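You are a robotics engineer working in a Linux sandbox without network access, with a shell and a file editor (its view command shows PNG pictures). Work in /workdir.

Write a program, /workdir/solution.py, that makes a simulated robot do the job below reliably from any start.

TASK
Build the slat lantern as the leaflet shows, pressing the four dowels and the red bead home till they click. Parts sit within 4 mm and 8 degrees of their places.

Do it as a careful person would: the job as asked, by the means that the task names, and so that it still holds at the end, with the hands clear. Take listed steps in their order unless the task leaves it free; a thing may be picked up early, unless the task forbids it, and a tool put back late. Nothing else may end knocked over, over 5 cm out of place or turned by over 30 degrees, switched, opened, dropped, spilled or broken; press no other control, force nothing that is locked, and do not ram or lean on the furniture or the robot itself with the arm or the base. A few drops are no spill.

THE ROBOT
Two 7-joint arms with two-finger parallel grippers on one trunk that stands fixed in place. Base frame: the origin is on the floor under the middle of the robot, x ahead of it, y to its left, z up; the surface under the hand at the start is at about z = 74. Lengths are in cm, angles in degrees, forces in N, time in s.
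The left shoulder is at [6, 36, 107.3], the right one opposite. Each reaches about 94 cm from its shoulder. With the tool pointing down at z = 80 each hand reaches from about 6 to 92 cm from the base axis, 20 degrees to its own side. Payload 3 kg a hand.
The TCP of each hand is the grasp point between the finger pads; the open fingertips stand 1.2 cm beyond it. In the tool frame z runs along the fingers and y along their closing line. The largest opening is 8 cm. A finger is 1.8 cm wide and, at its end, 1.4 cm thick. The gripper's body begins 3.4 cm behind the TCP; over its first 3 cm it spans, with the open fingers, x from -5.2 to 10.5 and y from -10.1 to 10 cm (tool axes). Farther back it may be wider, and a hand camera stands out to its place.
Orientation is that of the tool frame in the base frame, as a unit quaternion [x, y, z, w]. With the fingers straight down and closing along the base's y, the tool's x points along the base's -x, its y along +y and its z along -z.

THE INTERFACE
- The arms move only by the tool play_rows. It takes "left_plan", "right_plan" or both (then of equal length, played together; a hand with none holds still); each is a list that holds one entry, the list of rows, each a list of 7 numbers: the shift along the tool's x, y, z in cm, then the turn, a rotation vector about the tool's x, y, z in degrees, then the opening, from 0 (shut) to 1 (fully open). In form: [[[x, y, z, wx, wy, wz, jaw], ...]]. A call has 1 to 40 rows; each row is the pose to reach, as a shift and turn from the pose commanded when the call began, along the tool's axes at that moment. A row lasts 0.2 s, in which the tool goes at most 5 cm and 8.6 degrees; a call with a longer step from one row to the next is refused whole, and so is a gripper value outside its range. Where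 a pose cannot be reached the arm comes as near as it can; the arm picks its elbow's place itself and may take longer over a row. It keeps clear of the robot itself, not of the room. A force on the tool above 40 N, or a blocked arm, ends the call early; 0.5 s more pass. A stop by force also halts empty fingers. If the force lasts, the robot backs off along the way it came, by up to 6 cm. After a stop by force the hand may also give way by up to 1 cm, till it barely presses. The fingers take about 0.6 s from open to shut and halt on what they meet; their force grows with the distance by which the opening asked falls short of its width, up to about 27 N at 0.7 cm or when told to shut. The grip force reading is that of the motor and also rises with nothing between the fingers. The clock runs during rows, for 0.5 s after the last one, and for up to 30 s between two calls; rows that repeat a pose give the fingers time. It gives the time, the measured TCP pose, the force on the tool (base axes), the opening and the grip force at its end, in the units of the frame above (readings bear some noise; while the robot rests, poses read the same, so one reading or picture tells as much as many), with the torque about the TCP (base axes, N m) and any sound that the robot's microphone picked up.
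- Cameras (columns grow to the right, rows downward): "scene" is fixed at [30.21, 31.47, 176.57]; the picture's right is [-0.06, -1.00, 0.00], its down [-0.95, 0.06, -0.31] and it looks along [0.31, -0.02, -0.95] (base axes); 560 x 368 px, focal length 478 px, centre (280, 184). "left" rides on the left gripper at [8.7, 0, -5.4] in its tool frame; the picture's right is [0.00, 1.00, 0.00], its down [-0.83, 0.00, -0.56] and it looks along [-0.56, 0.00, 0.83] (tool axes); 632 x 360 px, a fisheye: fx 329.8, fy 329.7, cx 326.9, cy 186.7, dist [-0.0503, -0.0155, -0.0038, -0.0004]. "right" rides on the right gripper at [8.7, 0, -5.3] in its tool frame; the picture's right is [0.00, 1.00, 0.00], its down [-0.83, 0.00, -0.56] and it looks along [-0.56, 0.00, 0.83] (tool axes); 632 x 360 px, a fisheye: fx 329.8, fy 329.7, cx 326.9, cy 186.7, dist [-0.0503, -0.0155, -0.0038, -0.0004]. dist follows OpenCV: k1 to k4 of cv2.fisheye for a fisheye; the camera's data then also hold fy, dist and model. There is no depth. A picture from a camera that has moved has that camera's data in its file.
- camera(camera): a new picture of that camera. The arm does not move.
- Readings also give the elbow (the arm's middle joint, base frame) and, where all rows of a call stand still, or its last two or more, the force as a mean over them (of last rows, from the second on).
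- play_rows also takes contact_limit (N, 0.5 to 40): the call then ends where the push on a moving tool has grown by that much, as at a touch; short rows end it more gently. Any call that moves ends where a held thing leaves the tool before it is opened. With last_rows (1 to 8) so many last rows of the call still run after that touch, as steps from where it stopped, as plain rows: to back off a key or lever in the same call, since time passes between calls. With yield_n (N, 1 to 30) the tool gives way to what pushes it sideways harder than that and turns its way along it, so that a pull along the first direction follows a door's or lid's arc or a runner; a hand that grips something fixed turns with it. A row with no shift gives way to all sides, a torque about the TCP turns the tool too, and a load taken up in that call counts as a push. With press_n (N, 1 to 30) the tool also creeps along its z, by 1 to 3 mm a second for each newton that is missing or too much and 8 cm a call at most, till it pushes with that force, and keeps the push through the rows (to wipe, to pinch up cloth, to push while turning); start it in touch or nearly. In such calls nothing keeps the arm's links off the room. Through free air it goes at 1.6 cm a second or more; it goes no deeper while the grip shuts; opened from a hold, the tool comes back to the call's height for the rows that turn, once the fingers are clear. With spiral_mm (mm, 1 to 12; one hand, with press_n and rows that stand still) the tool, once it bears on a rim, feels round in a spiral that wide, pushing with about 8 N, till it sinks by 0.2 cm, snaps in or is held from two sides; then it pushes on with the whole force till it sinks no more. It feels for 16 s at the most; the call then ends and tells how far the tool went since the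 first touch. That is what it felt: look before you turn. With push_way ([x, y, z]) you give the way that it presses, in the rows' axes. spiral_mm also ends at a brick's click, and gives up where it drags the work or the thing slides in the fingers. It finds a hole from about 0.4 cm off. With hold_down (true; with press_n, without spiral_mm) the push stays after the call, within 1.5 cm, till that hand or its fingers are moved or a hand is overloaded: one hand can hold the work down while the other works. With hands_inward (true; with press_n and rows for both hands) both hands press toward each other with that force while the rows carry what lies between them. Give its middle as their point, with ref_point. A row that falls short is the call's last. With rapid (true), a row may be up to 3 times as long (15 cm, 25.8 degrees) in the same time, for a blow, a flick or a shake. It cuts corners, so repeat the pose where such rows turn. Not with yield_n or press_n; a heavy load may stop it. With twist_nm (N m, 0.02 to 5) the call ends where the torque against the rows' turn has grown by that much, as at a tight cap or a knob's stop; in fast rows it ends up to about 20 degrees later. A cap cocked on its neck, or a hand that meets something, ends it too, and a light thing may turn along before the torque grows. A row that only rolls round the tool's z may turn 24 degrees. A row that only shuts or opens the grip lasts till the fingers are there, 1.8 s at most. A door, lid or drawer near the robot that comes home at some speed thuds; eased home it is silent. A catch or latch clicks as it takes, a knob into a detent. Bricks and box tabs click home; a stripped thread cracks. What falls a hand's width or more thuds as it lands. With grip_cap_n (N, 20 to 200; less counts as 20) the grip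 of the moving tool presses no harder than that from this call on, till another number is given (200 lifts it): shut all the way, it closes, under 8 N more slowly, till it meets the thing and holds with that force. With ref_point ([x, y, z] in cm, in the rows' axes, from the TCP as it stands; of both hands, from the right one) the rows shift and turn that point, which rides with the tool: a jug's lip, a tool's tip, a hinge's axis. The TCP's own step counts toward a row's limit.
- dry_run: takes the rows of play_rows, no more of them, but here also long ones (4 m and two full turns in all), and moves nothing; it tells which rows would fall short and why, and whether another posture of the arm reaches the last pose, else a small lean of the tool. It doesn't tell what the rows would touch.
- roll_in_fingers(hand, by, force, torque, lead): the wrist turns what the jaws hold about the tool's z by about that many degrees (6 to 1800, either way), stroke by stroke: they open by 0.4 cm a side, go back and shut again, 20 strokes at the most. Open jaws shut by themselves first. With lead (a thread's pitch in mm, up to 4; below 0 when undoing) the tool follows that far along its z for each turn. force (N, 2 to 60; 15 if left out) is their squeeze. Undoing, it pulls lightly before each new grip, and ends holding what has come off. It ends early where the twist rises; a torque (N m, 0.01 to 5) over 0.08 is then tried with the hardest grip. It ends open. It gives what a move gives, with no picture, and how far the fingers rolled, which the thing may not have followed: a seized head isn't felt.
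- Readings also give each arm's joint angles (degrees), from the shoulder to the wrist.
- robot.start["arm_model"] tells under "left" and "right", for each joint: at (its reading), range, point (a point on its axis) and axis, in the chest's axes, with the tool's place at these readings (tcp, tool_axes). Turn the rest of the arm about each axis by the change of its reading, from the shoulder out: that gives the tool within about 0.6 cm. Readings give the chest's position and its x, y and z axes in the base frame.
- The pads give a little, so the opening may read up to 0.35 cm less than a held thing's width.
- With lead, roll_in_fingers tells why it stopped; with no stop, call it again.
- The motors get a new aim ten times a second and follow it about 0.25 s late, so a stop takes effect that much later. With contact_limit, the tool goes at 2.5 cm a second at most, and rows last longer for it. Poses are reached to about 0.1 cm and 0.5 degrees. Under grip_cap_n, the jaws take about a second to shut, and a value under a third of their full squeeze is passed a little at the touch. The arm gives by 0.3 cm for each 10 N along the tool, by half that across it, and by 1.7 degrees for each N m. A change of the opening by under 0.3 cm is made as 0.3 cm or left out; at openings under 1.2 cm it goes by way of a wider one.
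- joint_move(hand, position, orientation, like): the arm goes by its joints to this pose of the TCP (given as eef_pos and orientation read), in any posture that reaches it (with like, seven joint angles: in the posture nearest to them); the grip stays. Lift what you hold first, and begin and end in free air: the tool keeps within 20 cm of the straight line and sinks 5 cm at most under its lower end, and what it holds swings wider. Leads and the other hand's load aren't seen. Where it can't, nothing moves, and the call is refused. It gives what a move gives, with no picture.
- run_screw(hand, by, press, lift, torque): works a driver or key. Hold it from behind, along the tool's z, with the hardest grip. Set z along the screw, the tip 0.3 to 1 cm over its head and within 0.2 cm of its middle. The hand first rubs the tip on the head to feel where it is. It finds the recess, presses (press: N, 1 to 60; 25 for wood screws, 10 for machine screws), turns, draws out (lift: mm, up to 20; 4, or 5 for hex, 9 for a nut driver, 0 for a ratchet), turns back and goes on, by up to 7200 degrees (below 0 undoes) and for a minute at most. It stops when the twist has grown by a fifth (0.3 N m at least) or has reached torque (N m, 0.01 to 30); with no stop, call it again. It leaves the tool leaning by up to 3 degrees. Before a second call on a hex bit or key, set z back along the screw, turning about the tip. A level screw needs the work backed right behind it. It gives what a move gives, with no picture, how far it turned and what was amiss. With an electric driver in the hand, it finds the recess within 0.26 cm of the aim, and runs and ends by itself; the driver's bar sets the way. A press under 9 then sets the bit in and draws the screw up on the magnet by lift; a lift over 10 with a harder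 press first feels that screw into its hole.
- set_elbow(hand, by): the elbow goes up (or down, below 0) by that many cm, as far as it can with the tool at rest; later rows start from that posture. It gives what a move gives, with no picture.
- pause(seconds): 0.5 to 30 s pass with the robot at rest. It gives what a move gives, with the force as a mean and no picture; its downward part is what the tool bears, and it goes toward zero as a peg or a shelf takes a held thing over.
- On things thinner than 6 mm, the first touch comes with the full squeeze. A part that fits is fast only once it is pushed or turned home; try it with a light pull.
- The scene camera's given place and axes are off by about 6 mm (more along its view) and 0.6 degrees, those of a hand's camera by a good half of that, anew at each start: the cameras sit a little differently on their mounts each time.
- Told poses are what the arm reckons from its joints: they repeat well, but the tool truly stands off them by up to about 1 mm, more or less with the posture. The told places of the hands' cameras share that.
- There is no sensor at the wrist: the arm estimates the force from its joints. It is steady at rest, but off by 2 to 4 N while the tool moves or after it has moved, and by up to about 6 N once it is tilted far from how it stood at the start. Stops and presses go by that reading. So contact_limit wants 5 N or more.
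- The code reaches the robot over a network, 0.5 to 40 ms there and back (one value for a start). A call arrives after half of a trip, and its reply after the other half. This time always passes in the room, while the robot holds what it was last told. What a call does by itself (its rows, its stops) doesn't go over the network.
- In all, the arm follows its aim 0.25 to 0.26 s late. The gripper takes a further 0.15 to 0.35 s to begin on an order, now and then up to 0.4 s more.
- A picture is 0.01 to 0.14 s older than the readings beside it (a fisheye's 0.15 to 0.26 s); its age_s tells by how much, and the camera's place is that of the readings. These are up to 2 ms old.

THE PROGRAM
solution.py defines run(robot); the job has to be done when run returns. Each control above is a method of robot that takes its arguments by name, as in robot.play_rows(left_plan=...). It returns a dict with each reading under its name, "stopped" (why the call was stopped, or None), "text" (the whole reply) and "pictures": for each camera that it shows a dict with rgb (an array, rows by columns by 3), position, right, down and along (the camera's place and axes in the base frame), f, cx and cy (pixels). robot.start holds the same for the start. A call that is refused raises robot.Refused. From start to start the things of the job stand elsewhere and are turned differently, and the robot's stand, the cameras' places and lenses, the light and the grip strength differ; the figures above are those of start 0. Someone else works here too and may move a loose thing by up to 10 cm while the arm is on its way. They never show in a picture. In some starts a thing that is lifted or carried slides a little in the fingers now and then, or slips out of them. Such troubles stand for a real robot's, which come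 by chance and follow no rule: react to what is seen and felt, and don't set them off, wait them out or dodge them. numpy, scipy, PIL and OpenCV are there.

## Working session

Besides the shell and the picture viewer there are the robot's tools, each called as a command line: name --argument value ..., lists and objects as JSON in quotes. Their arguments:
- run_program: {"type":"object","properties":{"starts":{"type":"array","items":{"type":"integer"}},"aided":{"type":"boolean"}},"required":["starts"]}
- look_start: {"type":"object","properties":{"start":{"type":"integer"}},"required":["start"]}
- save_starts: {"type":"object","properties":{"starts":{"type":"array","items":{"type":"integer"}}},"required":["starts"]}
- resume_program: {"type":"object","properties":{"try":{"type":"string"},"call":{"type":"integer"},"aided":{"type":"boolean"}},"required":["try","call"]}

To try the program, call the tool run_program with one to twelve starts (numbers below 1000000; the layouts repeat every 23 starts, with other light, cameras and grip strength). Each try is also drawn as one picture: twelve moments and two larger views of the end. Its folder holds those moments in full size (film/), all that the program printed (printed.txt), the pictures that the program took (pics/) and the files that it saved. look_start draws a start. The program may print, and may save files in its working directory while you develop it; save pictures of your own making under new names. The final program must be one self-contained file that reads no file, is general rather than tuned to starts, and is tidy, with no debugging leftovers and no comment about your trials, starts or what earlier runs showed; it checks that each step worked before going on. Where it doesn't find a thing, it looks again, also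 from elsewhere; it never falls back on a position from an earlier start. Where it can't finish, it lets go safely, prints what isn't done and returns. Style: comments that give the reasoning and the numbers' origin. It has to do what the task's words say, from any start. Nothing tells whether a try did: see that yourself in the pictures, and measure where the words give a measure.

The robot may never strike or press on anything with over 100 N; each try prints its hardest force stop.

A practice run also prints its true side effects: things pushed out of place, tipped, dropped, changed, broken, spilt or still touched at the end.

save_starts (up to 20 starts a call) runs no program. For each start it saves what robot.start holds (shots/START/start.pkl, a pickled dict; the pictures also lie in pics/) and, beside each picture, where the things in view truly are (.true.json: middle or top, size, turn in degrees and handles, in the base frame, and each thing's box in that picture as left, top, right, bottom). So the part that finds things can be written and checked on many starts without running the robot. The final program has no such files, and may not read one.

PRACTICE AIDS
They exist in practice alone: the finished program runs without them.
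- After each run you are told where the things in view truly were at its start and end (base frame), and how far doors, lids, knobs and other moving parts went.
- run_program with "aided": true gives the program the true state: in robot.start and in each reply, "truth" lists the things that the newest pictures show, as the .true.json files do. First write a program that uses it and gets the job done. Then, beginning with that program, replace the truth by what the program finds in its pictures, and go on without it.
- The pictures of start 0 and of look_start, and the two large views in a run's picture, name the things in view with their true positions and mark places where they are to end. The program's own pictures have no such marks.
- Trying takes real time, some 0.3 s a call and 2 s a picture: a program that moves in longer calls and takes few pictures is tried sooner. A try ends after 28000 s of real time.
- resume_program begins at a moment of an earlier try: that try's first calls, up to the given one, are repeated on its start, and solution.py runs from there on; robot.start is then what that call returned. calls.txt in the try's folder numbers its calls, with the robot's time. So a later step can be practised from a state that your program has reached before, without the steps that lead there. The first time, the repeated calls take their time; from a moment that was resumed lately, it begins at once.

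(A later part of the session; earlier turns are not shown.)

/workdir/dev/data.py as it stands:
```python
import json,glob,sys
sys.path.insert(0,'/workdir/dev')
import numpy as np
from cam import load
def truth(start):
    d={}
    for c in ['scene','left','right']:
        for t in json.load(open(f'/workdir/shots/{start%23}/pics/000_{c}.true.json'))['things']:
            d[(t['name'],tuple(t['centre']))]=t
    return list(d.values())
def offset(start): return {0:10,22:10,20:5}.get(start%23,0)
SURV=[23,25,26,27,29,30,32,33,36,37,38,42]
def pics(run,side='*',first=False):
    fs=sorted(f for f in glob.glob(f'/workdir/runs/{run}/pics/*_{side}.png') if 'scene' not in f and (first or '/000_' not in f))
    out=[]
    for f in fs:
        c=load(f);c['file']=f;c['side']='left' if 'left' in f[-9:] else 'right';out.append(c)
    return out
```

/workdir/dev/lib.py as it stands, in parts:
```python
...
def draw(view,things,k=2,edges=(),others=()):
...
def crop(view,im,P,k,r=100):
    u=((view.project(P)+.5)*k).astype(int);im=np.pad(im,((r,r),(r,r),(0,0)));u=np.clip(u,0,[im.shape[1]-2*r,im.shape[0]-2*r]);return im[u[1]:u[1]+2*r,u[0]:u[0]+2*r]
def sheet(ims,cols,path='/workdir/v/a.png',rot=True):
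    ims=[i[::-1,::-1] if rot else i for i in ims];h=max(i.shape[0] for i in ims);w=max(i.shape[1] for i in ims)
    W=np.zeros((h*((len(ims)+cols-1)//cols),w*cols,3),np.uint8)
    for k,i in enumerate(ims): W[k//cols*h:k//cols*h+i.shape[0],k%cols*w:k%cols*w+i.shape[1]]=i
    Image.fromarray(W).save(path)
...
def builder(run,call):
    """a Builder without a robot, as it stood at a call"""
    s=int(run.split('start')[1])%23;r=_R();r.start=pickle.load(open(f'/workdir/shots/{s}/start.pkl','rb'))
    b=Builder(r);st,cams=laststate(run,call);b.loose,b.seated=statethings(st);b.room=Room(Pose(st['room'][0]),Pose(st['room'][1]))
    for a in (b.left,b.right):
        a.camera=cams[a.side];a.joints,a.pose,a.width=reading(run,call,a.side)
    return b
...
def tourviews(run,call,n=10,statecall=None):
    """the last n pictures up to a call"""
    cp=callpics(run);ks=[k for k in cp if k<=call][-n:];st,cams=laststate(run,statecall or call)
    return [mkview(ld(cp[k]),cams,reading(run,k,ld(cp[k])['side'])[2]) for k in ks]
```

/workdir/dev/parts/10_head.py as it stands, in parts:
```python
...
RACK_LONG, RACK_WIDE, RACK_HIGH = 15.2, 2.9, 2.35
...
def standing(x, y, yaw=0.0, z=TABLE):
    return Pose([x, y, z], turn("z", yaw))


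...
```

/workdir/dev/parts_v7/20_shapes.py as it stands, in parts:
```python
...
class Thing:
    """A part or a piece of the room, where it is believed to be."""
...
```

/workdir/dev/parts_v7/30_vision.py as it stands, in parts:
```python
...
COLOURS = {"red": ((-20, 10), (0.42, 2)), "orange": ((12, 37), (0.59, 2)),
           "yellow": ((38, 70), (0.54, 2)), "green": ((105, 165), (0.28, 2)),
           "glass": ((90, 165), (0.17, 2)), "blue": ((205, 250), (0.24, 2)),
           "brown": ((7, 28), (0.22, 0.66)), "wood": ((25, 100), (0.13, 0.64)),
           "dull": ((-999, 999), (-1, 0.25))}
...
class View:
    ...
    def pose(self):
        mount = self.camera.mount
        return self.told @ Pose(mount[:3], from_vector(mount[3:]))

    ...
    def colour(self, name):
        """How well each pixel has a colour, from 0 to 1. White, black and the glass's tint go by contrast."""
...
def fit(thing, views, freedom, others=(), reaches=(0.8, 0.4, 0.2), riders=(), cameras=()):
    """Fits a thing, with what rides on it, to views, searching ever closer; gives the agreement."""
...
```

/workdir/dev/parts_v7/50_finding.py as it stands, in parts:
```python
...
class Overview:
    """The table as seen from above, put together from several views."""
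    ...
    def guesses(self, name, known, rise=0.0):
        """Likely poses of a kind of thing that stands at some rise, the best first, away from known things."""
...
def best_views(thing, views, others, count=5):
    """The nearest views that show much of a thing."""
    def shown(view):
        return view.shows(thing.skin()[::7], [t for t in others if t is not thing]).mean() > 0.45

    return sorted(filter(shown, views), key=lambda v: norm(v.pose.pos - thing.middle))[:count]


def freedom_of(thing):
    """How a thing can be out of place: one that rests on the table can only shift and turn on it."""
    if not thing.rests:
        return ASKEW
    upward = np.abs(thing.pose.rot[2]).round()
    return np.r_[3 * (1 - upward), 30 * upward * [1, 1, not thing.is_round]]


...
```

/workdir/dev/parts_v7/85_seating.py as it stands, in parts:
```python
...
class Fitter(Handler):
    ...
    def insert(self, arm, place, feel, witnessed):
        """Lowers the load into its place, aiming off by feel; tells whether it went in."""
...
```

```bash
cd /workdir && grep -v -E "refit|travel|posture" runs/030_start136/trace.txt | cut -c1-210 | sed -n '1,26p'; echo ...; sed -n '/^\[227\]/,/^\[272\]/p' runs/030_start136/trace.txt | awk '!/refit/ || /red slat/' | grep -v "^\[2[45].\] travel" | cut -c1-200; ls runs/030_start136/s02[2-7]*; grep -E "^\[(5[0-9]|6[0-9]|85|8[678]|110)\]" runs/030_start136/trace.txt | grep -E "travel|rack|base" | cut -c1-220 | tail -12
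```

```text
[25] ===== tea light : build tea light left [61.32 15.01 74.  ] 0 0 5.26 (0.00,0.00,2.40 r[  -0.   -0. -105.])
[31] down None [ 0.06 -0.01  0.03] [-1.8 -0.8 -0.6] [ 17.7  37.6   2.8 115.8  -4.6  26.8   3.2]
[32] gripped tea light 3.56 [-1.9 -0.8 -0.5] (0.06,0.00,2.03 r[  0.  179.9  -0. ])
[33] lifted None 3.54 [-2.   0.  -2.9]
[35] lantern 0.88 [0.01 0.03 0.  ] -0.04 
[35] load tea light 1.00 (0.11,0.02,-0.31 r[-0.  -1.6 -0. ])
[35] aim [-0.07 -0.    0.36] [0.49 1.62 0.2 ] [15.5 46.5  1.6 89.3 -1.5 44.2  5.9]
[37] lower stopped in row 7 (left hand): the force on the tool changed by as much as was asked; the commanded pose now lies on the row's line, as far along as the tool got [-0.01 -0.07  0.25] [-2.4 -1.2  0.8] 3
[40] lantern 0.90 [ 0.02 -0.01  0.  ] 0.03 
[40] sits tea light 0.96 [-0.04 -0.01  0.  ] (-0.01,0.04,2.40 r[  -0.   -0. -105.]) top [-0.01  0.04  5.9 ]
[40] ===== shade : shift blue slat left [76.13 26.86 74.  ] 0 0 3.30 (59.50,8.10,74.00 r[ 0.  0. 90.])
[45] down None [-0.   -0.03  0.  ] [-1.4 -1.   0.2] [ 7.7 53.4 -0.4 85.3  0.2 41.1  1.2]
[46] gripped blue slat 1.76 [-2.2 -1.4 -0.3] (0.01,0.00,1.50 r[180.   -0.   -0.3])
[47] lifted None 1.76 [-2.4 -1.2 -1. ]
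[49] load blue slat 0.96 (-0.02,-0.14,-0.12 r[-0.2  0.2 -0.1])
[51] lower None [ 0.04 -0.05  0.28] [-3.3 -0.5  5.1] 1.76
[54] ===== shade : build shade left [65.24 -0.77 74.  ] 0 0 7.30 (0.00,0.00,2.40 r[  -0.   -0. -105.])
[58] down None [0.02 0.1  0.03] [-2.   0.1 -0.2] [25.  48.8  7.8 89.8 -8.8 42.   4.9]
[59] gripped shade 5.89 [-2.1  0.  -0.3] (-0.03,0.00,4.23 r[   0.  -179.9    0. ])
[60] lifted None 5.89 [-2.2 -0.4 -3.5]
[61] TROUBLE the left hand was stopped on its way (stopped in row 21 (left hand): the held thing left the tool; the commanded pose is now the measured one)
[85] sits shade 0.62 [-0.02 -0.1   0.  ] (-0.10,0.02,2.40 r[0. 0. 0.]) top [-0.1   0.02  9.  ]
[85] anyhow rack []
[85] missing rack None None
[85] anyhow dowel [(0.44, array([78.18, -3.96, 74.4 ]), 90, True), (0.44, array([78.18, -3.9 , 74.4 ]), 90, True), (0.44, array([78.18, -4.19, 74.4 ]), 90, True)]
[85] missing dowel (78.22,1.20,74.40 r[90.  -0.3 -0.3]) 90.00
...
[227] lantern 0.81 [-0.   -0.02  0.  ] -0.36 
[227] sits red slat 0.97 [-0.01 -0.01 -0.11] (-0.01,-4.29,2.29 r[  0.    0.  179.6]) top [-0.01 -4.29  3.79]
[227] ===== red slat : push red slat left [83.72 48.3  74.  ] 24 180 0.00 (Push(spot=array([ 4.5, -0.9,  1.5]), way=array([-0.,  1.,  0.]), longest=3.5, in_hole=False), np.float64(3.5))
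[229] posture [  1.3  45.4  20.   77.2 -16.5  59.8 -62.7] [ 0.09 -0.04 -0.34  0.01  0.47 -0.01 -0.28] [ 33.91  32.51 124.01]
[232] travel left 3 None [79.18 48.13 82.29] [ 12.3  53.3 -23.3  82.1  -7.4  43.3  85.4] [ 35.9   32.81 120.09]
[233] refit red slat 0.96 [-0.01 -0.1   0.  ] -0.55
[234] down None [-0.02  0.03 -0.06] [-1.  -1.8 -1.3] [  8.9  61.2 -22.4  77.6  -6.6  38.7  84.5]
[235] pushed None 3.50 3.52 [-2.4  0.3 -1.5]
[238] refit red slat 0.43 [0.35 1.81 0.  ] -25.21
[238] TROUBLE the red slat hasn't gone where it was pushed
[239] travel left 3 None [58.05 35.7  96.99] [ 10.7   3.  -10.4 131.    0.9  46.1  -0.1] [ 15.9   35.71 138.39]
[260] refit red slat 0.49 [0.63 1.84 0.  ] -23.82
[260] ===== red slat : push red slat left [84.43 48.79 74.  ] 24 270 0.00 (Push(spot=array([4.3, 0. , 1.5]), way=array([1, 0, 0]), longest=12, in_hole=True), np.float64(7.5))
[264] travel left 2 None [79.5  47.02 83.26] [ 12.7  48.4 -22.6  92.8 -11.2  25.7  89.2] [ 34.71  32.8  122.59]
[265] refit red slat 0.51 [ 0.61 -0.16  0.  ] -1.31
[266] down None [-0.    0.01 -0.03] [-2.8 -0.5  0.6] [  7.8  58.9 -20.3  82.6  -9.4  23.8  86.9]
[267] lower None [-0.02 -0.02  0.01] [-2.9 -1.  -0.1] 0.00
[268] pushed None 7.50 7.49 [-1.1 -1.3 -1.8]
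[271] refit red slat 0.00 [0. 0. 0.] 0.00
[271] TROUBLE the red slat hasn't gone where it was pushed
[272] travel left 3 None [58.03 35.65 97.01] [ 13.7   3.  -13.4 131.    1.1  46.1  -0.5] [ 15.89  35.6  138.4 ]
runs/030_start136/s0221_aim_red_slat.jpg
runs/030_start136/s0224_aim_red_slat.jpg
runs/030_start136/s0227_sits_red_slat.jpg
runs/030_start136/s0233_over_red_slat.jpg
runs/030_start136/s0238_pushed.jpg
runs/030_start136/s0265_over_red_slat.jpg
runs/030_start136/s0271_pushed.jpg
[56] travel left 3 None [65.22 -0.82 84.68] [24.4 42.1  8.8 90.9 -7.9 47.8  4.2] [ 30.32  23.6  125.33]
[61] travel left 8 stopped in row 21 (left hand): the held thing left the tool; the commanded pose is now the measured one [72.96 15.72 86.44] [14.  40.3  3.3 90.8 -2.8 48.8  7. ] [ 31.8   29.11 126.09]
[64] travel left 3 None [58.03 35.59 97.03] [  3.2   2.9  -2.8 131.1   0.3  45.9   0. ] [ 15.79  35.88 138.4 ]
[66] travel left 3 None [ 71.98  37.66 101.97] [ 1.3 28.6 -3.4 84.2  1.1 77.2 -2. ] [ 28.29  35.99 131.1 ]
[68] travel left 2 None [70.09 21.57 95.1 ] [  3.8  26.2  10.  100.8  -5.3  53.6 -53.9] [ 27.11  33.2  132.1 ]
[85] refit base 0.72 [-0.03 -0.05  0.  ] 0.03
[85] anyhow rack []
[85] missing rack None None
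[88] travel right 2 stopped in row 38 (right hand): the force on the tool changed by as much as was asked; the commanded pose now lies on the row's line, as far along as the tool got [78.22 -8.67 86.09] [ 6.9 52.9  9.5 7
[110] refit base 0.88 [0.01 0.01 0.  ] -0.01
[110] anyhow rack [(0.66, array([79.41, -6.62, 75.17]), 0, True)]
[110] missing rack (79.41,-6.62,74.00 r[ 0.   0.  90.1]) 0.00
```

```bash
cd /workdir && cat dev/parts/50_finding.py
```

```text
# ---------------------------------------------------------------------------------------------
# Finding things
# ---------------------------------------------------------------------------------------------
def find_leaflet(views):
    """The middle of the leaflet's foot: where its border is brightest against its surroundings."""
    def border(inset):
        half, up = LEAFLET_WIDE / 2 - inset, np.linspace(2, 14, 9)
        sides = [np.stack([0 * up, 0 * up + y, up], 1) for y in (-half, half)]
        foot = [[0, y, inset] for y in np.linspace(-19, 19, 18)]
        return leaflet(Pose()).pose.outward(np.vstack([*sides, foot]))

    def contrast(feet, inset):
        total, count = 0, 0
        for view in views:
            inner, outer = (feet[:, None] + border(d) for d in (inset, -inset))
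            seen = (view.shows(inner.reshape(-1, 3)) & view.shows(outer.reshape(-1, 3))).reshape(len(feet), -1)
            white = view.colour("white")
            rise = sample(white, view.project(inner)) - sample(white, view.project(outer))
            total, count = total + (np.clip(rise, -1, 1) * seen).sum(1), count + seen.sum(1)
        return total / np.maximum(count, 24)

    # The first search covers all places from which the parts in front of it could be reached.
    best = np.array([82.0, 16.0, TABLE])
    for long, wide, step in ((14, 24, 0.7), (1, 1, 0.1)):
        feet = best + np.mgrid[-long:long:step, -wide:wide:step, 0:1].reshape(3, -1).T
        scores = contrast(feet, max(step, 0.3))
        best = feet[np.argmax(scores)]
    return Pose(best) if scores.max() > 0.3 else None


def find_room(views):
    """The room, from the leaflet and from the two edges of the table that lie near it."""
    foot = find_leaflet(views)
    if foot is None:
        return None

    def edge(lines, across):
        """The line along which the brightness steps most steadily, away from coloured things."""
        steps = 0
        for view in views:
            sides = [view.project(lines + d * np.array(across)) for d in (-0.25, 0.25, -0.9, 0.9)]
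            white = [sample(view.colour("white"), side) for side in sides]
            step = white[0] - white[1] - (white[2] - white[3]) * 0.25 / 0.9  # less a shadow's even slope
            step *= np.min([sample(view.colour("dull"), side) for side in sides], 0)
            step *= view.shows(lines.reshape(-1, 3), [leaflet(foot)], 8).reshape(step.shape)
            steps = steps + np.abs(np.clip(step, -0.1, 0.1).mean(1)) + np.abs(np.median(step, 1))
        return lines[np.argmax(steps), 0]

    side = foot.outward(np.mgrid[-26:16:0.5, 28:44:0.1, 0:1].transpose(2, 1, 3, 0)[:, :, 0])
    front = foot.outward(np.mgrid[-38:-25:0.1, -15:25:0.5, 0:1].transpose(1, 2, 3, 0)[:, :, 0])
    return Room(standing(edge(front, [1, 0, 0])[0], edge(side, [0, 1, 0])[1]), foot)


# How each kind is sought from above: its colour, the height at which it is cut, and the length
# and width of that cut (no width: a disc). Of the shade, which is clear, only the rim is sure to show.
LOOKS = {"base": ("brown", BASE_HIGH, BASE_SIDE, BASE_SIDE),
         "roof": ("wood", ROOF_HIGH, ROOF_SIDE, ROOF_SIDE),
         "rack": ("wood", RACK_HIGH, RACK_LONG, RACK_WIDE),
         "shade": ("glass", SHADE_HIGH, 2 * SHADE_RADIUS, None),
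         **{c + " slat": (c, SLAT_HIGH, SLAT_LONG, SLAT_WIDE) for c in LAYERS},
         "tea light": ("white", LIGHT_HIGH, 2 * LIGHT_RADIUS, None),
         "bead": ("red", SLAT_HIGH, 2 * BEAD_RADIUS, None)}
CELL, VOXEL = 1 / 3, 0.4


def stencil(long, wide, yaw, hollow):
    """A filter that gives the mean within a shape less the mean over a band around it."""
    half = int((np.hypot(long, wide or 0) / 2 + 1.5) / CELL)
    points = np.mgrid[-half:half + 1, -half:half + 1, 0:1].transpose(1, 2, 3, 0)[:, :, 0] * CELL
    shape = block(long, wide, 99) if wide else post(long / 2, 0, 99)
    out = shape.distance(points @ turn("z", yaw) + 50 * UP)
    inside, band = np.clip(0.5 - out / CELL, 0, 1), (out > 0.35) & (out < 1.2)
    inside *= (out > -0.35) | (not hollow)
    return (inside / inside.sum() - band / band.sum()).astype(np.float32)


class Overview:
    """The table as seen from above, put together from several views."""

    def __init__(self, views, room):
        self.views, self.room, self.cuts = views, room, {}
        cells = np.mgrid[-3:TABLE_DEEP + 2:CELL, -OWN_WIDE - 3:3:CELL, 0:1]
        self.grid = room.corner.outward(cells.transpose(1, 2, 3, 0)[:, :, 0])

    def sheet(self, colour, height):
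        """The colour's map on a level plane; near and steep views count most."""
        if height not in self.cuts:
            points, cut = self.grid.reshape(-1, 3) + height * UP, []
            for view in self.views:
                ray = view.pose.pos - points
                weight = view.shows(points, [self.room.leaflet]) * (ray[:, 2] / norm(ray) ** 2) ** 2
                cut.append((view.project(points), weight))
            self.cuts[height] = cut
        total = sum(weight * sample(view.colour(colour), pixels)
                    for view, (pixels, weight) in zip(self.views, self.cuts[height]))
        weights = sum(weight for _, weight in self.cuts[height])
        sheet = np.where(weights > 0, total / (weights + 1e-12), np.median(total / (weights + 1e-12)))
        return sheet.reshape(self.grid.shape[:2]).astype(np.float32)

    def guesses(self, name, known, rise=0.0):
        """Likely poses of a kind of thing that stands at some rise, the best first, away from known things."""
        colour, height, long, wide = LOOKS[name]
        sheet = self.sheet(colour, rise + height)
        yaws = np.arange(0, 90 if wide == long else 180, 5) if wide else [0]
        scores = np.array([cv2.filter2D(sheet, -1, stencil(long, wide, yaw, name == "shade"))
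                           for yaw in yaws])
        score = scores.max(0) * self.room.on_table(self.grid, 0.3)
        for thing in known:
            score[thing.distance(self.grid + 0.2 * UP) < 0.5] = 0
        for _ in range(6):
            cell = np.unravel_index(np.argmax(score), score.shape)
            if score[cell] < 0.22:
                return
            guess = Thing(name, standing(*self.grid[cell][:2], yaws[np.argmax(scores[:, cell[0], cell[1]])]))
            yield guess.at(guess.pose.lifted(rise))
            score[guess.distance(self.grid + 0.2 * UP) < 0.8] = 0


def best_views(thing, views, others, count=5):
    """The nearest views that show much of a thing."""
    def shown(view):
        return view.shows(thing.skin()[::7], [t for t in others if t is not thing]).mean() > 0.45

    return sorted(filter(shown, views), key=lambda v: norm(v.pose.pos - thing.middle))[:count]


def freedom_of(thing):
    """How a thing can be out of place: one that rests on the table can only shift and turn on it."""
    if not thing.rests:
        return ASKEW
    upward = np.abs(thing.pose.rot[2]).round()
    return np.r_[3 * (1 - upward), 30 * upward * [1, 1, not thing.is_round]]


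def share_of(colour, points, views, others=()):
    """How much of what the views show of some points has a colour."""
    seen = np.array([view.shows(points, others) for view in views])
    values = np.array([sample(view.colour(colour), view.project(points)) for view in views])
    return (values * seen).sum() / max(seen.sum(), 1)


def has_flame(light, views):
    """Tells the tea light from other bright spots, and its top from its foot."""
    body = Thing(light.name, light.pose, light.solids[:1])
    return share_of("dull", light.pose.outward(np.outer((2.1, 2.4, 2.7), UP)), views, [body]) < 0.5


def is_wood(dowel, views, others):
    """Where a dowel is, nearly all of its axis shows wood; where there is none, half of it at the most."""
    return share_of("wood", dowel.pose.outward(np.outer(np.arange(0.3, DOWEL_LONG, 0.4), UP)), views, others) > 0.88


def hole_evidence(slat, views, others):
    """Tells a slat's top from its side, which is nearly as wide: above 0 if the holes are seen where
    they should be, below 0 if they aren't. A hole is darker than the paint by 0.6 and more."""
    darker = []
    for view, x, top in itertools.product(views, (-HOLE, HOLE), (0, 1)):
        spots = slat.pose.outward([[x + aside, 0, top * SLAT_HIGH] for aside in (0, -0.9, 0.9)])
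        facing = (2 * top - 1) * slat.pose.rot[:, 2] @ unit(view.pose.pos - spots[0])
        if facing > 0.4 and view.shows(spots, others).all():
            black = sample(view.colour("black"), view.project(spots))
            darker.append(black[0] - black[1:].mean())
    return np.clip(np.median(darker) - 0.3, -0.3, 0.3) if darker else 0.0


def find(names, views, room, known=(), count=5):
    """Seeks one thing for each of the names and fits it to count views; gives those found."""
    overview, found = Overview(views, room), []
    for name in (n for n in LOOKS if n in names):
        wanted = names.count(name)
        for guess in overview.guesses(name, [*known, *found]):
            others = [*known, *found, room.leaflet]
            seen_in = best_views(guess, views, others, count)
            if not seen_in or fit(guess, seen_in, freedom_of(guess), others, (1.0, 0.5, 0.3)) < enough(guess):
                continue
            if any(t.distance(guess.middle) < 0.3 for t in [*known, *found]):
                continue
            if name == "tea light" and not has_flame(guess, seen_in):
                continue
            found.append(guess)
            wanted -= 1
            if not wanted:
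                break
    return found


def carve(colour, views, room, known):
    """Points in space that have a colour from all sides and belong to no known thing, each with the
    number of views that show it against another colour."""
    cells = np.mgrid[0:TABLE_DEEP:VOXEL, -OWN_WIDE:2:VOXEL, VOXEL:DOWEL_TOP + 3:VOXEL]
    points = room.corner.outward(cells.reshape(3, -1).T)
    coloured = np.array([sample(view.colour(colour), view.project(points)) > 0.5 for view in views])
    kept = np.flatnonzero(coloured.sum(0) >= 2)
    kept = kept[np.all([t.distance(points[kept]) > 0.3 for t in [*known, *room.furniture[1:]]], 0)]
    alike = [room.leaflet, *(t for t in known if any(s.colour == colour for s in t.solids))]
    points, (hits, misses) = points[kept], np.zeros((2, len(kept)))
    for view, has_colour in zip(views, coloured[:, kept]):
        eye, seen = view.pose.pos, view.shows(points, [t for t in known if t.kind != "shade"])
        behind = np.any([t.hides(eye, eye + 4 * (points - eye), 0) for t in alike], 0)
        hits, misses = hits + (seen & has_colour & ~behind), misses + (seen & ~has_colour)
    weights = hits - 3 * misses
    best = np.argsort(-weights, kind="stable")[:min((weights >= 1).sum(), 1500)]
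    return points[best], weights[best]


def clouds(points, weights, half, radius):
    """The points within a capsule, for the few places where it holds the most weight."""
    chance = np.random.default_rng(0)
    for _ in range(5):
        if len(points) < 8:
            return
        a, b = points[chance.choice(len(points), (2, 3000), p=weights / weights.sum())]
        offsets, axes = points - (a + b)[:, None] / 2, unit(b - a)[:, None]
        inside = norm(offsets - axes * np.clip((offsets * axes).sum(-1, keepdims=True), -half, half)) < radius
        inside = inside[np.argmax(inside @ weights)]
        if inside.sum() >= 8:
            yield points[inside]
        points, weights = points[~inside], weights[~inside]


def settled(thing):
    """The thing at rest on the table, if it is nearly so."""
    if thing.kind in REVERSIBLE and thing.pose.tilt > 90:
        thing = thing.turned(OVER)
    if thing.is_round and thing.pose.tilt > 8:
        thing = thing.turned(turn("z", heading(thing.pose.rot[2]) - 90))  # its y axis upward
    rot = thing.pose.rot
    axis = np.argmax(np.abs(rot[2]))
    lean = swing(rot[:, axis] * np.sign(rot[2, axis]), UP)
    laid = thing.laid(thing.middle, from_vector(lean) @ rot)
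    moved = laid.pose.outward(thing.bounds) - thing.pose.outward(thing.bounds)
    return laid if np.abs(moved[:, 2]).max() < 0.45 else thing


# The half length and the radius of a capsule that holds a part.
CAPSULES = {"slat": (4.8, 1.3), "dowel": (4.8, 0.5), "roof": (0, 8), "bead": (0, 1.4), "shade": (0, 4.4)}


def poses_for(name, views, room, known):
    """Rough poses of a part that may have fallen: from its colour in space, or by heights if it has none."""
    part = Thing(name, Pose())
    lying = [turn("z", yaw) @ ON_SIDE for yaw in range(0, 180, 30)]
    if part.kind in ("light", "shade", "roof"):
        overview = Overview(views, room)
        for rise in (0, SLAT_HIGH, BASE_HIGH):
            yield from (guess.pose for guess in overview.guesses(name, [], rise))
    if part.kind == "light":  # on its rim, or overturned and propped up by its flame
        spots = [guess.pose.pos + UP * 1.3 for guess in overview.guesses(name, known, 0.6)][:3]
        for spot, tilt, yaw in itertools.product(spots, (90, 138), range(0, 360, 60)):
            yield Pose(spot, turn("z", yaw) @ turn("x", tilt)) @ Pose(-UP * LIGHT_HIGH / 2)
    if part.kind not in CAPSULES:
        return
    colour = "wood" if part.kind == "dowel" else LOOKS[name][0]
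    for cloud in clouds(*carve(colour, views, room, known), *CAPSULES[part.kind]):
        longest, _, thinnest = np.linalg.svd(cloud - cloud.mean(0), full_matrices=False)[2]
        along = frame(UP, longest, UP + 0.01).rot
        rots = {"slat": [along @ turn("z", roll) @ ON_END for roll in (0, 30, 60, 90, 135)],
                "dowel": [along],
                "roof": [frame(UP, thinnest * np.sign(thinnest[2]), longest).rot @ turn("z", yaw)
                         for yaw in (0, 30, 60)],
                "bead": [UPRIGHT, *lying], "shade": lying}
        yield from (Pose(cloud.mean(0), rot) @ Pose(-part.centre) for rot in rots[part.kind])


def find_anyhow(name, views, room, known):
    """Seeks a part that may lie in any way, also on top of others; gives it, or None."""
    def fitted(thing, freedom, reaches):
        others = [*known, room.leaflet]
        return fit(thing, best_views(thing, views, others), freedom, others, reaches)

    def is_possible(thing):
        """It has to be borne by something, and to be clear of all but what it may hang on or stand in."""
        gaps = {t: t.distance(thing.skin()).min() for t in [*known, room.table]}
        sunk = any(gap < -0.35 and t.kind not in ("dowel", "shade") for t, gap in gaps.items())
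        twin = any(t.name == name and t.distance(thing.middle) < 0 for t in known)
        if min(gaps.values()) > 0.4 or sunk or twin:
            return False
        if thing.kind == "dowel":
            return is_wood(thing, views, known)
        return thing.kind != "light" or has_flame(thing, best_views(thing, views, known))

    def likelihood(thing):
        """Where it fits as well, a thing is rather taken to stand as it should."""
        score = fitted(thing, freedom_of(thing), (0.3,)) + 0.04 * thing.stands + 0.03 * thing.rests
        if thing.kind == "slat":
            score += 0.4 * hole_evidence(thing, best_views(thing, views, known), known)
        return score

    guesses = [Thing(name, pose) for pose in poses_for(name, views, room, known)]
    found = find([name], views, room, known) + [
        settled(g) for g in guesses if fitted(g, (1.5, 1.5, 1.5, 20, 20, 20), (1.2, 0.8, 0.5, 0.3)) > enough(g)]
    scored = [(score, t) for score, t in zip(map(likelihood, found), found) if score > enough(t) and is_possible(t)]
    trace("anyhow", name, [(round(float(s), 2), t.middle, round(t.pose.tilt), bool(t.rests)) for s, t in scored])  # DEV
    return max(scored, key=lambda pair: pair[0])[1] if scored else None


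def is_mark(name):
    """Things with long, sharp edges serve as marks for the calibration."""
    return name.split()[-1] in ("base", "roof", "rack", "slat")


def calibrate(views, things):
    """Fits the cameras' mounts, together with the marks, to views from several sides."""
    marks = [t for t in things if is_mark(t.name)]
    cameras = list({id(v.camera): v.camera for v in views}.values())
    for reach in (0.8, 0.4, 0.25):
        edges = [Edges(t, v, reach, things) for t in marks for v in views
                 if norm(t.middle - v.pose.pos) < 50]
        adjust(edges, {t: ON_TABLE for t in marks}, cameras)


def along_grain(base, views, others):
    """The base's pose with its x axis along the grain, where the brightness varies least."""
    spots = np.mgrid[-5.6:5.7:0.4, -5.6:5.7:0.4, 0:1].transpose(1, 2, 3, 0)[:, :, 0]
    bare = (norm(spots) > RING_RADIUS + 0.7) & (np.abs(np.abs(spots[..., :2]) - HOLE).max(-1) > 0.9)
    points, streaks = base.pose.outward(spots + UP * BASE_HIGH), np.zeros(2)
    for view in best_views(base, views, others, 3):
        seen = bare & view.shows(points.reshape(-1, 3), [t for t in others if t is not base]).reshape(bare.shape)
        white = np.where(seen, sample(view.colour("white"), view.project(points)), np.nan)
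        streaks += [np.nanmedian(np.abs(w[4:] - 2 * w[2:-2] + w[:-4])) for w in (white, white.T)]
    return base.pose @ Pose(rot=turn("z", 90 * np.argmin(streaks)))
```

```bash
cd /workdir && cat dev/lib.py | head -90; cat dev/parts/30_vision.py | sed -n '1,400p' | grep -n -E "def |^class |FOUND" ; python3 dev/mont.py v/a.png 2 0.75 0 runs/030_start136/s0233_over_red_slat.jpg runs/030_start136/s0238_pushed.jpg runs/030_start136/s0265_over_red_slat.jpg runs/030_start136/s0271_pushed.jpg
```

```text
import glob,sys
sys.path.insert(0,'/workdir/dev')
for _f in sorted(glob.glob('/workdir/dev/parts/*.py')): exec(compile(open(_f).read(),_f,'exec'))
from data import truth,offset,SURV,pics
from PIL import Image
np.set_printoptions(precision=3,suppress=True,linewidth=200)
NOM=Pose([8.66,0,-5.29],np.array([[0,1,0],[-0.8272,0,-0.5619],[-0.5619,0,0.8272]]).T)
def mkview(c,cams,width=8):
    v=View(c,cams[c['side']]); tool=v.told@NOM.inverse()
    v.hands=[fingers(width,0.2).at(tool)]; v.file=c['file']; return v
def truethings(s):
    out=[]
    for t in truth(s):
        n=t['name'].replace('lantern ','').replace('battery ','').replace('cut bottle ','')
        out.append(Thing(n,standing(t['centre'][0],t['centre'][1],t['yaw'],t['foot_top_z'][0])))
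    return out
def draw(view,things,k=2,edges=(),others=()):
    im=cv2.resize(view.rgb.astype(np.uint8),None,fx=k,fy=k,interpolation=cv2.INTER_CUBIC)
    for t in things:
        for s in t.solids:
            p,n=outline(s,t.pose,view,3);P=t.pose.outward(p);P=P[view.shows(P,[o for o in others if o is not t])]
            for u in view.project(P): cv2.circle(im,tuple(((u+.5)*k-.5).round().astype(int)),0 if k<2 else 1,(0,255,255),-1)
    for e in edges:
        if e.view is view:
            for u in e.pixels: cv2.circle(im,tuple(((u+.5)*k-.5).round().astype(int)),1,(255,0,255),-1)
    return im
def crop(view,im,P,k,r=100):
    u=((view.project(P)+.5)*k).astype(int);im=np.pad(im,((r,r),(r,r),(0,0)));u=np.clip(u,0,[im.shape[1]-2*r,im.shape[0]-2*r]);return im[u[1]:u[1]+2*r,u[0]:u[0]+2*r]
def sheet(ims,cols,path='/workdir/v/a.png',rot=True):
    ims=[i[::-1,::-1] if rot else i for i in ims];h=max(i.shape[0] for i in ims);w=max(i.shape[1] for i in ims)
    W=np.zeros((h*((len(ims)+cols-1)//cols),w*cols,3),np.uint8)
    for k,i in enumerate(ims): W[k//cols*h:k//cols*h+i.shape[0],k%cols*w:k%cols*w+i.shape[1]]=i
    Image.fromarray(W).save(path)
import pickle
def calibrated(s):
    m,T=pickle.load(open(f'/workdir/dev/cal/cal{s}.pkl','rb'))
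    cams={'left':Camera(),'right':Camera()}
    for k in cams: cams[k].mount=m[k]
    return cams,[mkview(c,cams) for c in pics(f'007_start{s}')],[Thing(n,Pose(p,r)) for n,p,r in T]
def rect(v,pose,hx,hy,res):
    X,Y=np.meshgrid(np.arange(-hx,hx,1/res),np.arange(-hy,hy,1/res))
    return sample(v.rgb,v.project(pose.outward(np.stack([X,Y,0*X],-1)))).astype(np.uint8).copy()
def side(v,p,hx,z0,z1,res,grid=1,yaw=None):
    """vertical plane through p facing the camera, with a cm grid"""
    d=np.array(p,float)-v.pose.pos;a=heading(d)-90 if yaw is None else yaw;u=turn('z',a)[:,0]
    X,Z=np.meshgrid(np.arange(-hx,hx,1/res),np.arange(z1,z0,-1/res))
    im=sample(v.rgb,v.project(np.array(p,float)+X[...,None]*u+Z[...,None]*UP)).astype(np.uint8).copy()
    for x in np.arange(-int(hx),hx,grid): im[::4,int(round((x+hx)*res))%im.shape[1]]=(0,255,255)
    for z in np.arange(0,z1,grid): im[int(round((z1-z)*res))%im.shape[0],::4]=(0,255,255)
    return im
def vray(v,uv):
    d=(np.array(uv,float)-v.centre)/v.focal;td=norm(d);th=td
    for _ in range(20): th=td/np.polyval([*v.lens[::-1],1],th*th)
    return v.pose.rot@np.r_[np.sin(th)*d/td,np.cos(th)]
def vtri(obs):
    A=np.zeros((3,3));b=np.zeros(3)
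    for v,uv in obs:
        d=vray(v,uv);M=np.eye(3)-np.outer(d,d);A+=M;b+=M@v.pose.pos
    return np.linalg.solve(A,b)
def vonz(v,uv,z):
    d=vray(v,uv);return v.pose.pos+d*(z-v.pose.pos[2])/d[2]
import json,os
def ld(f):
    c=json.load(open(f[:-4]+'.json'));c['rgb']=np.array(Image.open(f).convert('RGB'));c['file']=f;c['side']='left' if 'left' in os.path.basename(f) else 'right';return c
def state(path):
    st=pickle.load(open(path,'rb'));cams={'left':Camera(),'right':Camera()}
    for k,m in zip(cams,st['mounts']): cams[k].mount,cams[k].grey=m[0],m[1]
    return st,cams
def runpics(run,side='*'): return sorted(glob.glob(f'/workdir/runs/{run}/pics/*_{side}.png'))
def callpics(run):
    """call number -> picture file"""
    cs=[int(l.split()[0]) for l in open(f'/workdir/runs/{run}/calls.txt') if ' camera' in l]
    fs=sorted([f for f in glob.glob(f'/workdir/runs/{run}/pics/*.png') if not os.path.basename(f).startswith('000')],key=lambda f:int(os.path.basename(f).split('_')[0]))
    return dict(zip(cs[len(cs)-len(fs):],fs))
def laststate(run,call):
    fs=[f for f in sorted(glob.glob(f'/workdir/runs/{run}/state*.pkl')) if int(f[-8:-4])<=call]
    return state(fs[-1])
def callview(run,call,width=8):
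    st,cams=laststate(run,call);return mkview(ld(callpics(run)[call]),cams,width)
def statethings(st):
    L=[Thing(n,Pose(p,r)) for n,p,r in st['loose']]
    return L,[Seated(n,[t for t in L if t.name==h][0],Pose(p,r)) for n,h,p,r in st['seated']]
import re as _re
class _R: pass
def reading(run,call,side):
    """last joints, pose, width of an arm up to a call"""
    txt=open(f'/workdir/runs/{run}/replies.txt').read();best=None
    for m in _re.finditer(r'^\[(\d+)\] (.*?)(?=^\[\d+\] |\Z)',txt,_re.S|_re.M):
        if int(m.group(1))<=call and f'{side}_joint angles' in m.group(2): best=m.group(2)
    g=lambda k:np.array(eval(_re.search(side+'_'+k+r': (.*)',best).group(1)),float)
13:class Camera:
16:    def __init__(self, grey=None):
21:def sample(image, pixels):
29:class View:
32:    def __init__(self, picture, camera, hands=()):
45:    def pose(self):
49:    def detach(self):
54:    def project(self, points):
62:    def shows(self, points, things=(), border=3):
73:    def table_colour(self):
83:    def colour(self, name):
107:def outline(solid, pose, view, spacing=5.0):
131:class Edges:
134:    def __init__(self, thing, view, reach, others=()):
143:    def search(self, solid, reach, others):
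176:    def errors(self):
188:def adjust(edges, freedom, cameras=(), start=None):
206:    def errors(x):
231:FOUND = 0.45  # a true fit gives an agreement of 0.7 and more
234:def enough(thing):
237:    return 0.3 if thing.kind in ("shade", "dowel") else FOUND
240:def agreement(edges):
249:def fit(thing, views, freedom, others=(), reaches=(0.8, 0.4, 0.2), riders=(), cameras=()):
251:    def edges(reach):
```

View /workdir/v/a.png

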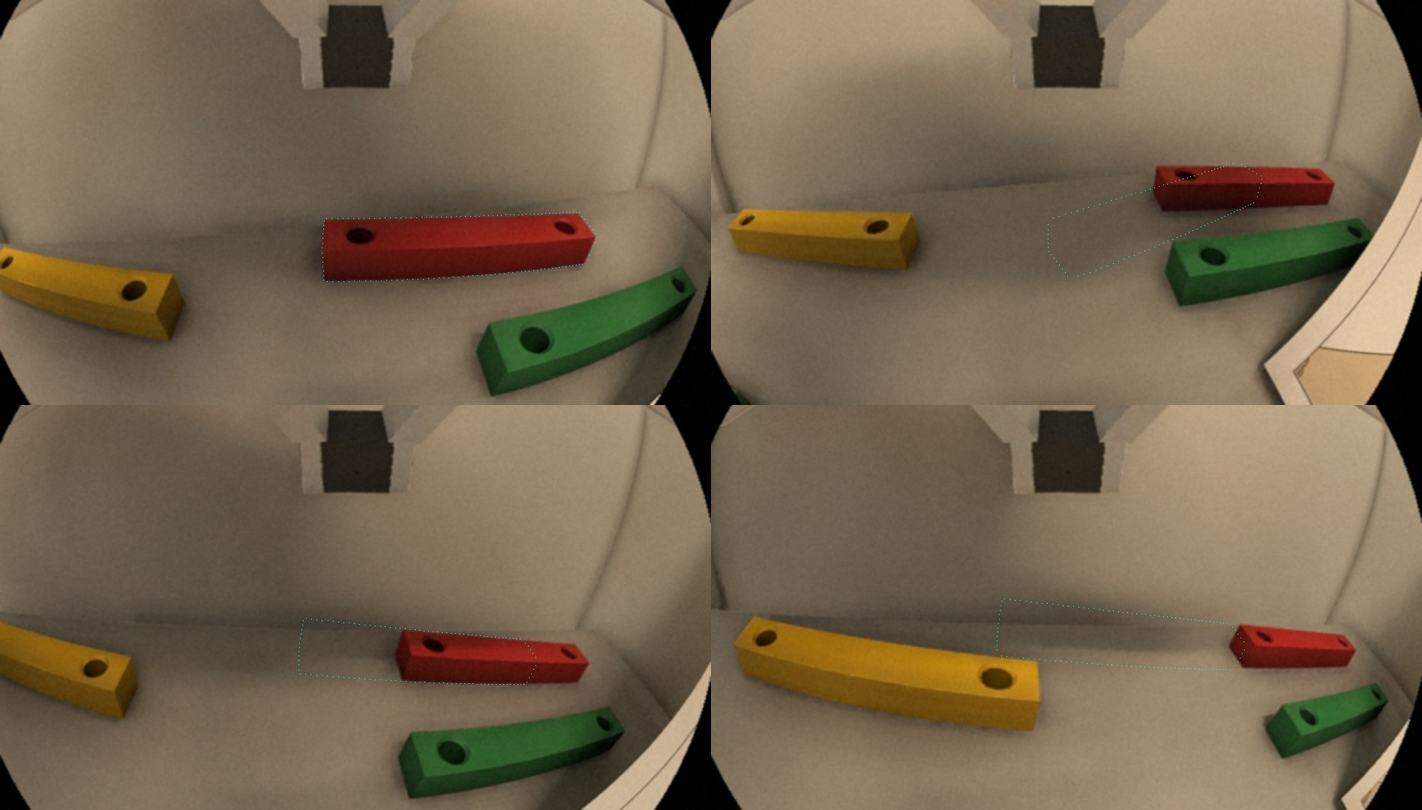

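```bash
cd /workdir && sed -n '70,262p' dev/parts/30_vision.py; sed -n '90,140p' dev/lib.py
```

```text
                seen[seen] = ~thing.hides(eye, points[seen])
        return seen

    def table_colour(self):
        """The colour of the table, which fills most of a picture taken from high above it."""
        spots = np.mgrid[-14:15, -20:21, 0:1].reshape(3, -1).T.astype(float)
        ahead = self.told.rot[:, 2]
        spots += self.told.pos + ahead * (TABLE - self.told.pos[2]) / ahead[2]
        colours = sample(self.rgb, self.project(spots[self.shows(spots)]))
        bright = colours.max(1)
        colours = colours[(colours.min(1) > 0.64 * bright) & (bright < 250) & (bright > 60)]
        return np.median(colours / colours[:, 1:2], 0).astype(np.float32)

    def colour(self, name):
        """How well each pixel has a colour, from 0 to 1. White, black and the glass's tint go by contrast."""
        if "hsv" not in self.maps:
            self.maps["hsv"] = cv2.cvtColor(self.rgb / self.camera.grey / 255, cv2.COLOR_RGB2HSV)
        if name not in self.maps:
            hue, strength, value = cv2.split(self.maps["hsv"])
            if name == "white":
                self.maps[name] = 4 * np.log(self.rgb[..., 1:].mean(-1) + 10)
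            elif name == "black":
                self.maps[name] = -np.log(self.rgb.mean(-1) + 10)
            elif name == "tint":
                self.maps[name] = 3.5 * np.log((self.rgb[..., 1] + 10) / (self.rgb[..., 0] + 10))
            else:
                (h0, h1), (s0, s1) = COLOURS[name]
                hue = np.where(hue > 300, hue - 360, hue)
                self.maps[name] = (np.clip(np.minimum(hue - h0, h1 - hue) / 4 + 0.5, 0, 1)
                                   * np.clip(np.minimum(strength - s0, s1 - strength) / 0.08 + 0.5, 0, 1)
                                   * np.clip(value / 0.04 - 0.5, 0, 1)).astype(np.float32)
        return self.maps[name]


# ---------------------------------------------------------------------------------------------
# Fitting a model to the edges in pictures
# ---------------------------------------------------------------------------------------------
def outline(solid, pose, view, spacing=5.0):
    """Points on a solid's outline, in its own frame, and the outline's outward normals in the picture."""
    eye = pose.inward(view.pose.pos)
    rays = unit(solid.corners - eye)
    ahead = unit(rays.mean(0))
    across = unit(cross(ahead, np.eye(3)[np.argmin(np.abs(ahead))]))
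    flat = rays @ np.array([across, cross(ahead, across)]).T / np.maximum(rays @ ahead, 0.02)[:, None]
    ring = solid.corners[cv2.convexHull((flat * 1000).astype(np.float32), returnPoints=False)[:, 0]]
    ring = np.vstack([ring, ring[:1]])
    rays = unit(ring - eye)
    run = np.r_[0, np.cumsum(norm(np.diff(rays, axis=0)))] * view.focal[0]
    count = int(np.clip(run[-1] / spacing, 40, 160))
    marks = (np.arange(count) + 0.5) * run[-1] / count
    points, before, after = (np.stack([np.interp(marks + d, run, ring[:, i]) for i in range(3)], 1)
                             for d in (0, -1.5, 1.5))
    here, back, forth = (view.project(pose.outward(p)) for p in (points, before, after))
    along = unit(forth - back)
    normals = np.stack([along[:, 1], -along[:, 0]], 1)
    inward = view.project(pose.outward(points + 0.01 * ((solid.low + solid.high) / 2 - points))) - here
    normals *= -np.sign((normals * inward).sum(1))[:, None]
    straight = (unit(forth - here) * unit(here - back)).sum(1) > 0.9  # corners are blurred away
    return points[straight], normals[straight]


class Edges:
    """Where a thing's outline is found in one view, within reach (cm) of where it is expected."""

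    def __init__(self, thing, view, reach, others=()):
        self.thing, self.view = thing, view
        solids = [s for s in thing.solids if s.colour]
        if thing.kind == "light":  # while it is upright, only its top stands out from the table
            solids = solids[-1:] if thing.pose.tilt < 20 else solids[:1]
        found = [self.search(s, reach, others) for s in solids]
        self.expected = sum(f[0] for f in found)
        self.points, self.normals, self.pixels = (np.vstack([f[i] for f in found]) for i in (1, 2, 3))

    def search(self, solid, reach, others):
        view, pose = self.view, self.thing.pose
        points, normals = outline(solid, pose, view)
        own = [s for s in self.thing.solids if s is not solid and s.low[2] >= solid.high[2] - 1e-6]
        hiding = [t for t in others if t is not self.thing and (self.thing.kind, t.kind) != ("hole", "base")]
        seen = view.shows(pose.outward(points), hiding + ([Thing("rest", pose, own)] if own else []))
        points, normals = points[seen], normals[seen]
        if len(points) == 0:
            return 0, points, normals, normals
        places = pose.outward(points)
        pixels = view.project(places)
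        span = np.clip(reach * view.focal[0] / norm(places - view.pose.pos), 2.0, 40.0)
        steps = np.arange(-np.ceil(span.max()) - 4, np.ceil(span.max()) + 4.1, 0.5)
        lines = pixels[:, None] + steps[:, None] * normals[:, None]
        # First the step from the thing's colour to another one, the nearest of equal ones.
        step = np.r_[np.ones(5), np.zeros(3), -np.ones(5)] / 5
        fall = ndimage.correlate1d(sample(view.colour(solid.colour), lines), step, axis=1, mode="nearest")
        fall *= fall >= ndimage.maximum_filter1d(fall, 7, axis=1)
        near = np.abs(steps) / span[:, None]
        best = np.argmax(np.where(near <= 1, np.minimum(fall, 1) * (1 - 0.35 * near), -1), 1)
        rows = np.arange(len(points))
        good = fall[rows, best] > 0.35
        # Then, to a fraction of a pixel, the steepest change of the picture itself next to it.
        side = np.stack([normals[:, 1], -normals[:, 0]], 1)[:, None]
        rgb = sum(sample(view.rgb, lines + k * side) for k in (-1, 0, 1))
        slope = norm(ndimage.gaussian_filter1d(rgb, 1.3, axis=1, order=1))
        peak = np.argmax(np.where(np.abs(steps - steps[best][:, None]) <= 2.0, slope, -1), 1)
        a, b, c = (slope[rows, peak + k] for k in (-1, 0, 1))
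        good &= (b >= a) & (b >= c)
        offset = steps[peak] + 0.25 * np.clip((a - c) / np.minimum(a - 2 * b + c, -1e-6), -1, 1)
        pixels = pixels + offset[:, None] * normals
        return len(points), points[good], normals[good], pixels[good]

    def errors(self):
        """How far, in pixels, the model's outline lies outside the edges found."""
        model = self.view.project(self.thing.pose.outward(self.points))
        return ((model - self.pixels) * self.normals).sum(1)


# How far a pose may be off, for its shifts and its turns about the thing's own axes (0: fixed).
ON_TABLE = (3, 3, 0, 0, 0, 30)
ASKEW = (0.3, 0.3, 0.3, 4, 4, 4)
MOUNT = (0.3, 0.3, 0.5, 0.35, 0.35, 0.35)  # the given errors of a camera's mount


def adjust(edges, freedom, cameras=(), start=None):
    """Moves things (and cameras' mounts) so that the models' outlines lie on the edges.

    freedom gives for each thing how far it may be off the pose in start. Edges count as good to
    half a pixel, and those far off count little.
    """
    things = list(freedom)
    start = start or {t: t.pose for t in things}
    scales = np.array([freedom[t] for t in things] + [MOUNT] * len(cameras), float).reshape(-1, 6)
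    free = scales > 0
    now = np.zeros(scales.shape)
    for i, thing in enumerate(things):
        pivot = Pose(thing.centre)
        change = (start[thing] @ pivot).inverse() @ thing.pose @ pivot
        now[i] = np.r_[change.pos, to_vector(change.rot)]
    for i, camera in enumerate(cameras):
        now[len(things) + i] = camera.mount

    def errors(x):
        now[free] = x * scales[free]
        for thing, row in zip(things, now):
            thing.pose = (start[thing] @ Pose(thing.centre + row[:3], from_vector(row[3:]))
                          @ Pose(-thing.centre))
        for camera, row in zip(cameras, now[len(things):]):
            camera.mount = row.copy()
        return np.concatenate([e.errors() for e in edges]) / 0.5

    x = now[free] / scales[free]
    for _ in range(3):  # Gauss-Newton steps, each with its weights found by iteration
        off, step = errors(x), np.zeros(len(x))
        slopes = np.array([errors(x + d) - off for d in 0.001 * np.eye(len(x))]) / 0.001
        for _ in range(12):
            # Edges count fully up to the typical error, so that a model that is far off is drawn in.
            left = off + step @ slopes
            soft = max(1.5, np.percentile(np.abs(left), 60)) if len(left) else 1.5
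            weighted = slopes / (1 + (left / soft) ** 2)
            step = np.linalg.solve(weighted @ slopes.T + np.eye(len(x)), -weighted @ off - x)
        x = x + step
        if np.abs(step @ slopes).max(initial=0) < 1:
            break
    errors(x)


FOUND = 0.45  # a true fit gives an agreement of 0.7 and more


def enough(thing):
    """The agreement from which a thing counts as found. The glass's edges are faint, and much of a
    dowel is seen against other wood."""
    return 0.3 if thing.kind in ("shade", "dowel") else FOUND


def agreement(edges):
    """The share of the expected outline that was found within 1.5 pixels (or 0.6 mm, close up)."""
    hits = 0
    for e in edges:
        near = e.view.focal[0] * 0.06 / norm(e.thing.pose.outward(e.points) - e.view.pose.pos)
        hits += (np.abs(e.errors()) < np.maximum(near, 1.5)).sum()
    return hits / max(sum(e.expected for e in edges), 12)


def fit(thing, views, freedom, others=(), reaches=(0.8, 0.4, 0.2), riders=(), cameras=()):
    """Fits a thing, with what rides on it, to views, searching ever closer; gives the agreement."""
    def edges(reach):
        return [Edges(t, view, reach, others) for t in (thing, *riders) for view in views]

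    start = {thing: thing.pose}
    for reach in reaches:
        found = edges(reach)
        if sum(len(e.points) for e in found) < 8:
            return 0.0
        adjust(found, {thing: freedom}, cameras, start)
    return agreement(edges(0.2))
    g=lambda k:np.array(eval(_re.search(side+'_'+k+r': (.*)',best).group(1)),float)
    return g('joint angles'),Pose(g('eef_pos'),Rotation.from_quat(g('orientation')).as_matrix()),float(g('width'))
def builder(run,call):
    """a Builder without a robot, as it stood at a call"""
    s=int(run.split('start')[1])%23;r=_R();r.start=pickle.load(open(f'/workdir/shots/{s}/start.pkl','rb'))
    b=Builder(r);st,cams=laststate(run,call);b.loose,b.seated=statethings(st);b.room=Room(Pose(st['room'][0]),Pose(st['room'][1]))
    for a in (b.left,b.right):
        a.camera=cams[a.side];a.joints,a.pose,a.width=reading(run,call,a.side)
    return b
def trace(*a): pass
def snap(*a): pass
def tourviews(run,call,n=10,statecall=None):
    """the last n pictures up to a call"""
    cp=callpics(run);ks=[k for k in cp if k<=call][-n:];st,cams=laststate(run,statecall or call)
    return [mkview(ld(cp[k]),cams,reading(run,k,ld(cp[k])['side'])[2]) for k in ks]
```

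```bash
cd /workdir && cat > /tmp/r1.py <<'E'
import sys; sys.path.insert(0,'/workdir/dev')
from lib import *
run='030_start136'
b=builder(run,25);views=tourviews(run,25,11)
print([t.name for t in b.loose])
ov=Overview(views,b.room);known=[t for t in b.loose if t.kind in('base','roof')]
for g in ov.guesses('rack',known):
    p=g.pose;o=[*known,b.room.leaflet];sv=best_views(g,views,o,5);s=fit(g,sv,freedom_of(g),o,(1,.5,.3));print(p.pos,p.yaw,len(sv),s,g.pose.pos,g.pose.yaw)
rack=Thing('rack',standing(79.45,-6.55,90));o=[*known,b.room.leaflet];sv=best_views(rack,views,o,5);print(fit(rack,sv,freedom_of(rack),o,(1,.5,.3)),rack.pose.pos)
ims=[crop(v,draw(v,[rack],2),rack.middle,2,150) for v in sv[:3]]+[crop(v,cv2.resize(np.repeat((v.colour('wood')*255).astype(np.uint8)[...,None],3,2),None,fx=2,fy=2),rack.middle,2,150) for v in sv[:3]]
sh=ov.sheet('wood',RACK_HIGH);ims.append(cv2.resize(np.repeat((sh*255).astype(np.uint8)[...,None],3,2),(300,220)))
sheet(ims,4)
print(COLOURS)
E
python3 /tmp/r1.py
```

```text
['base', 'roof', 'shade', 'red slat', 'red slat', 'orange slat', 'orange slat', 'yellow slat', 'yellow slat', 'green slat', 'green slat', 'blue slat', 'blue slat', 'tea light', 'bead']
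[78.  -6.5 74. ] 90.0 5 0.054838709677419356 [77.461 -6.607 74.   ] 89.89975583034169
[83.333 30.167 74.   ] 85.0 5 0.03888888888888889 [83.112 30.684 74.   ] 50.505921842582005
[81.333  1.833 74.   ] 55.0 5 0.20833333333333334 [79.436  2.626 74.   ] 89.11973467138121
[ 81.    -13.833  74.   ] 130.0 5 0.07196969696969698 [ 80.275 -12.693  74.   ] 129.71709137704744
[ 82.333 -10.833  74.   ] 25.000000000000004 5 0.025423728813559324 [87.054 -9.346 74.   ] 17.389498112047246
[83.333 38.833 74.   ] 95.0 5 0.07804878048780488 [83.395 37.596 74.   ] 106.33364388521332
0.5537974683544303 [79.393 -6.604 74.   ]
{'red': ((-20, 10), (0.42, 2)), 'orange': ((12, 37), (0.59, 2)), 'yellow': ((38, 70), (0.54, 2)), 'green': ((105, 165), (0.28, 2)), 'glass': ((90, 165), (0.17, 2)), 'blue': ((205, 250), (0.24, 2)), 'brown': ((7, 28), (0.22, 0.66)), 'wood': ((25, 100), (0.13, 0.64)), 'dull': ((-999, 999), (-1, 0.25))}
```

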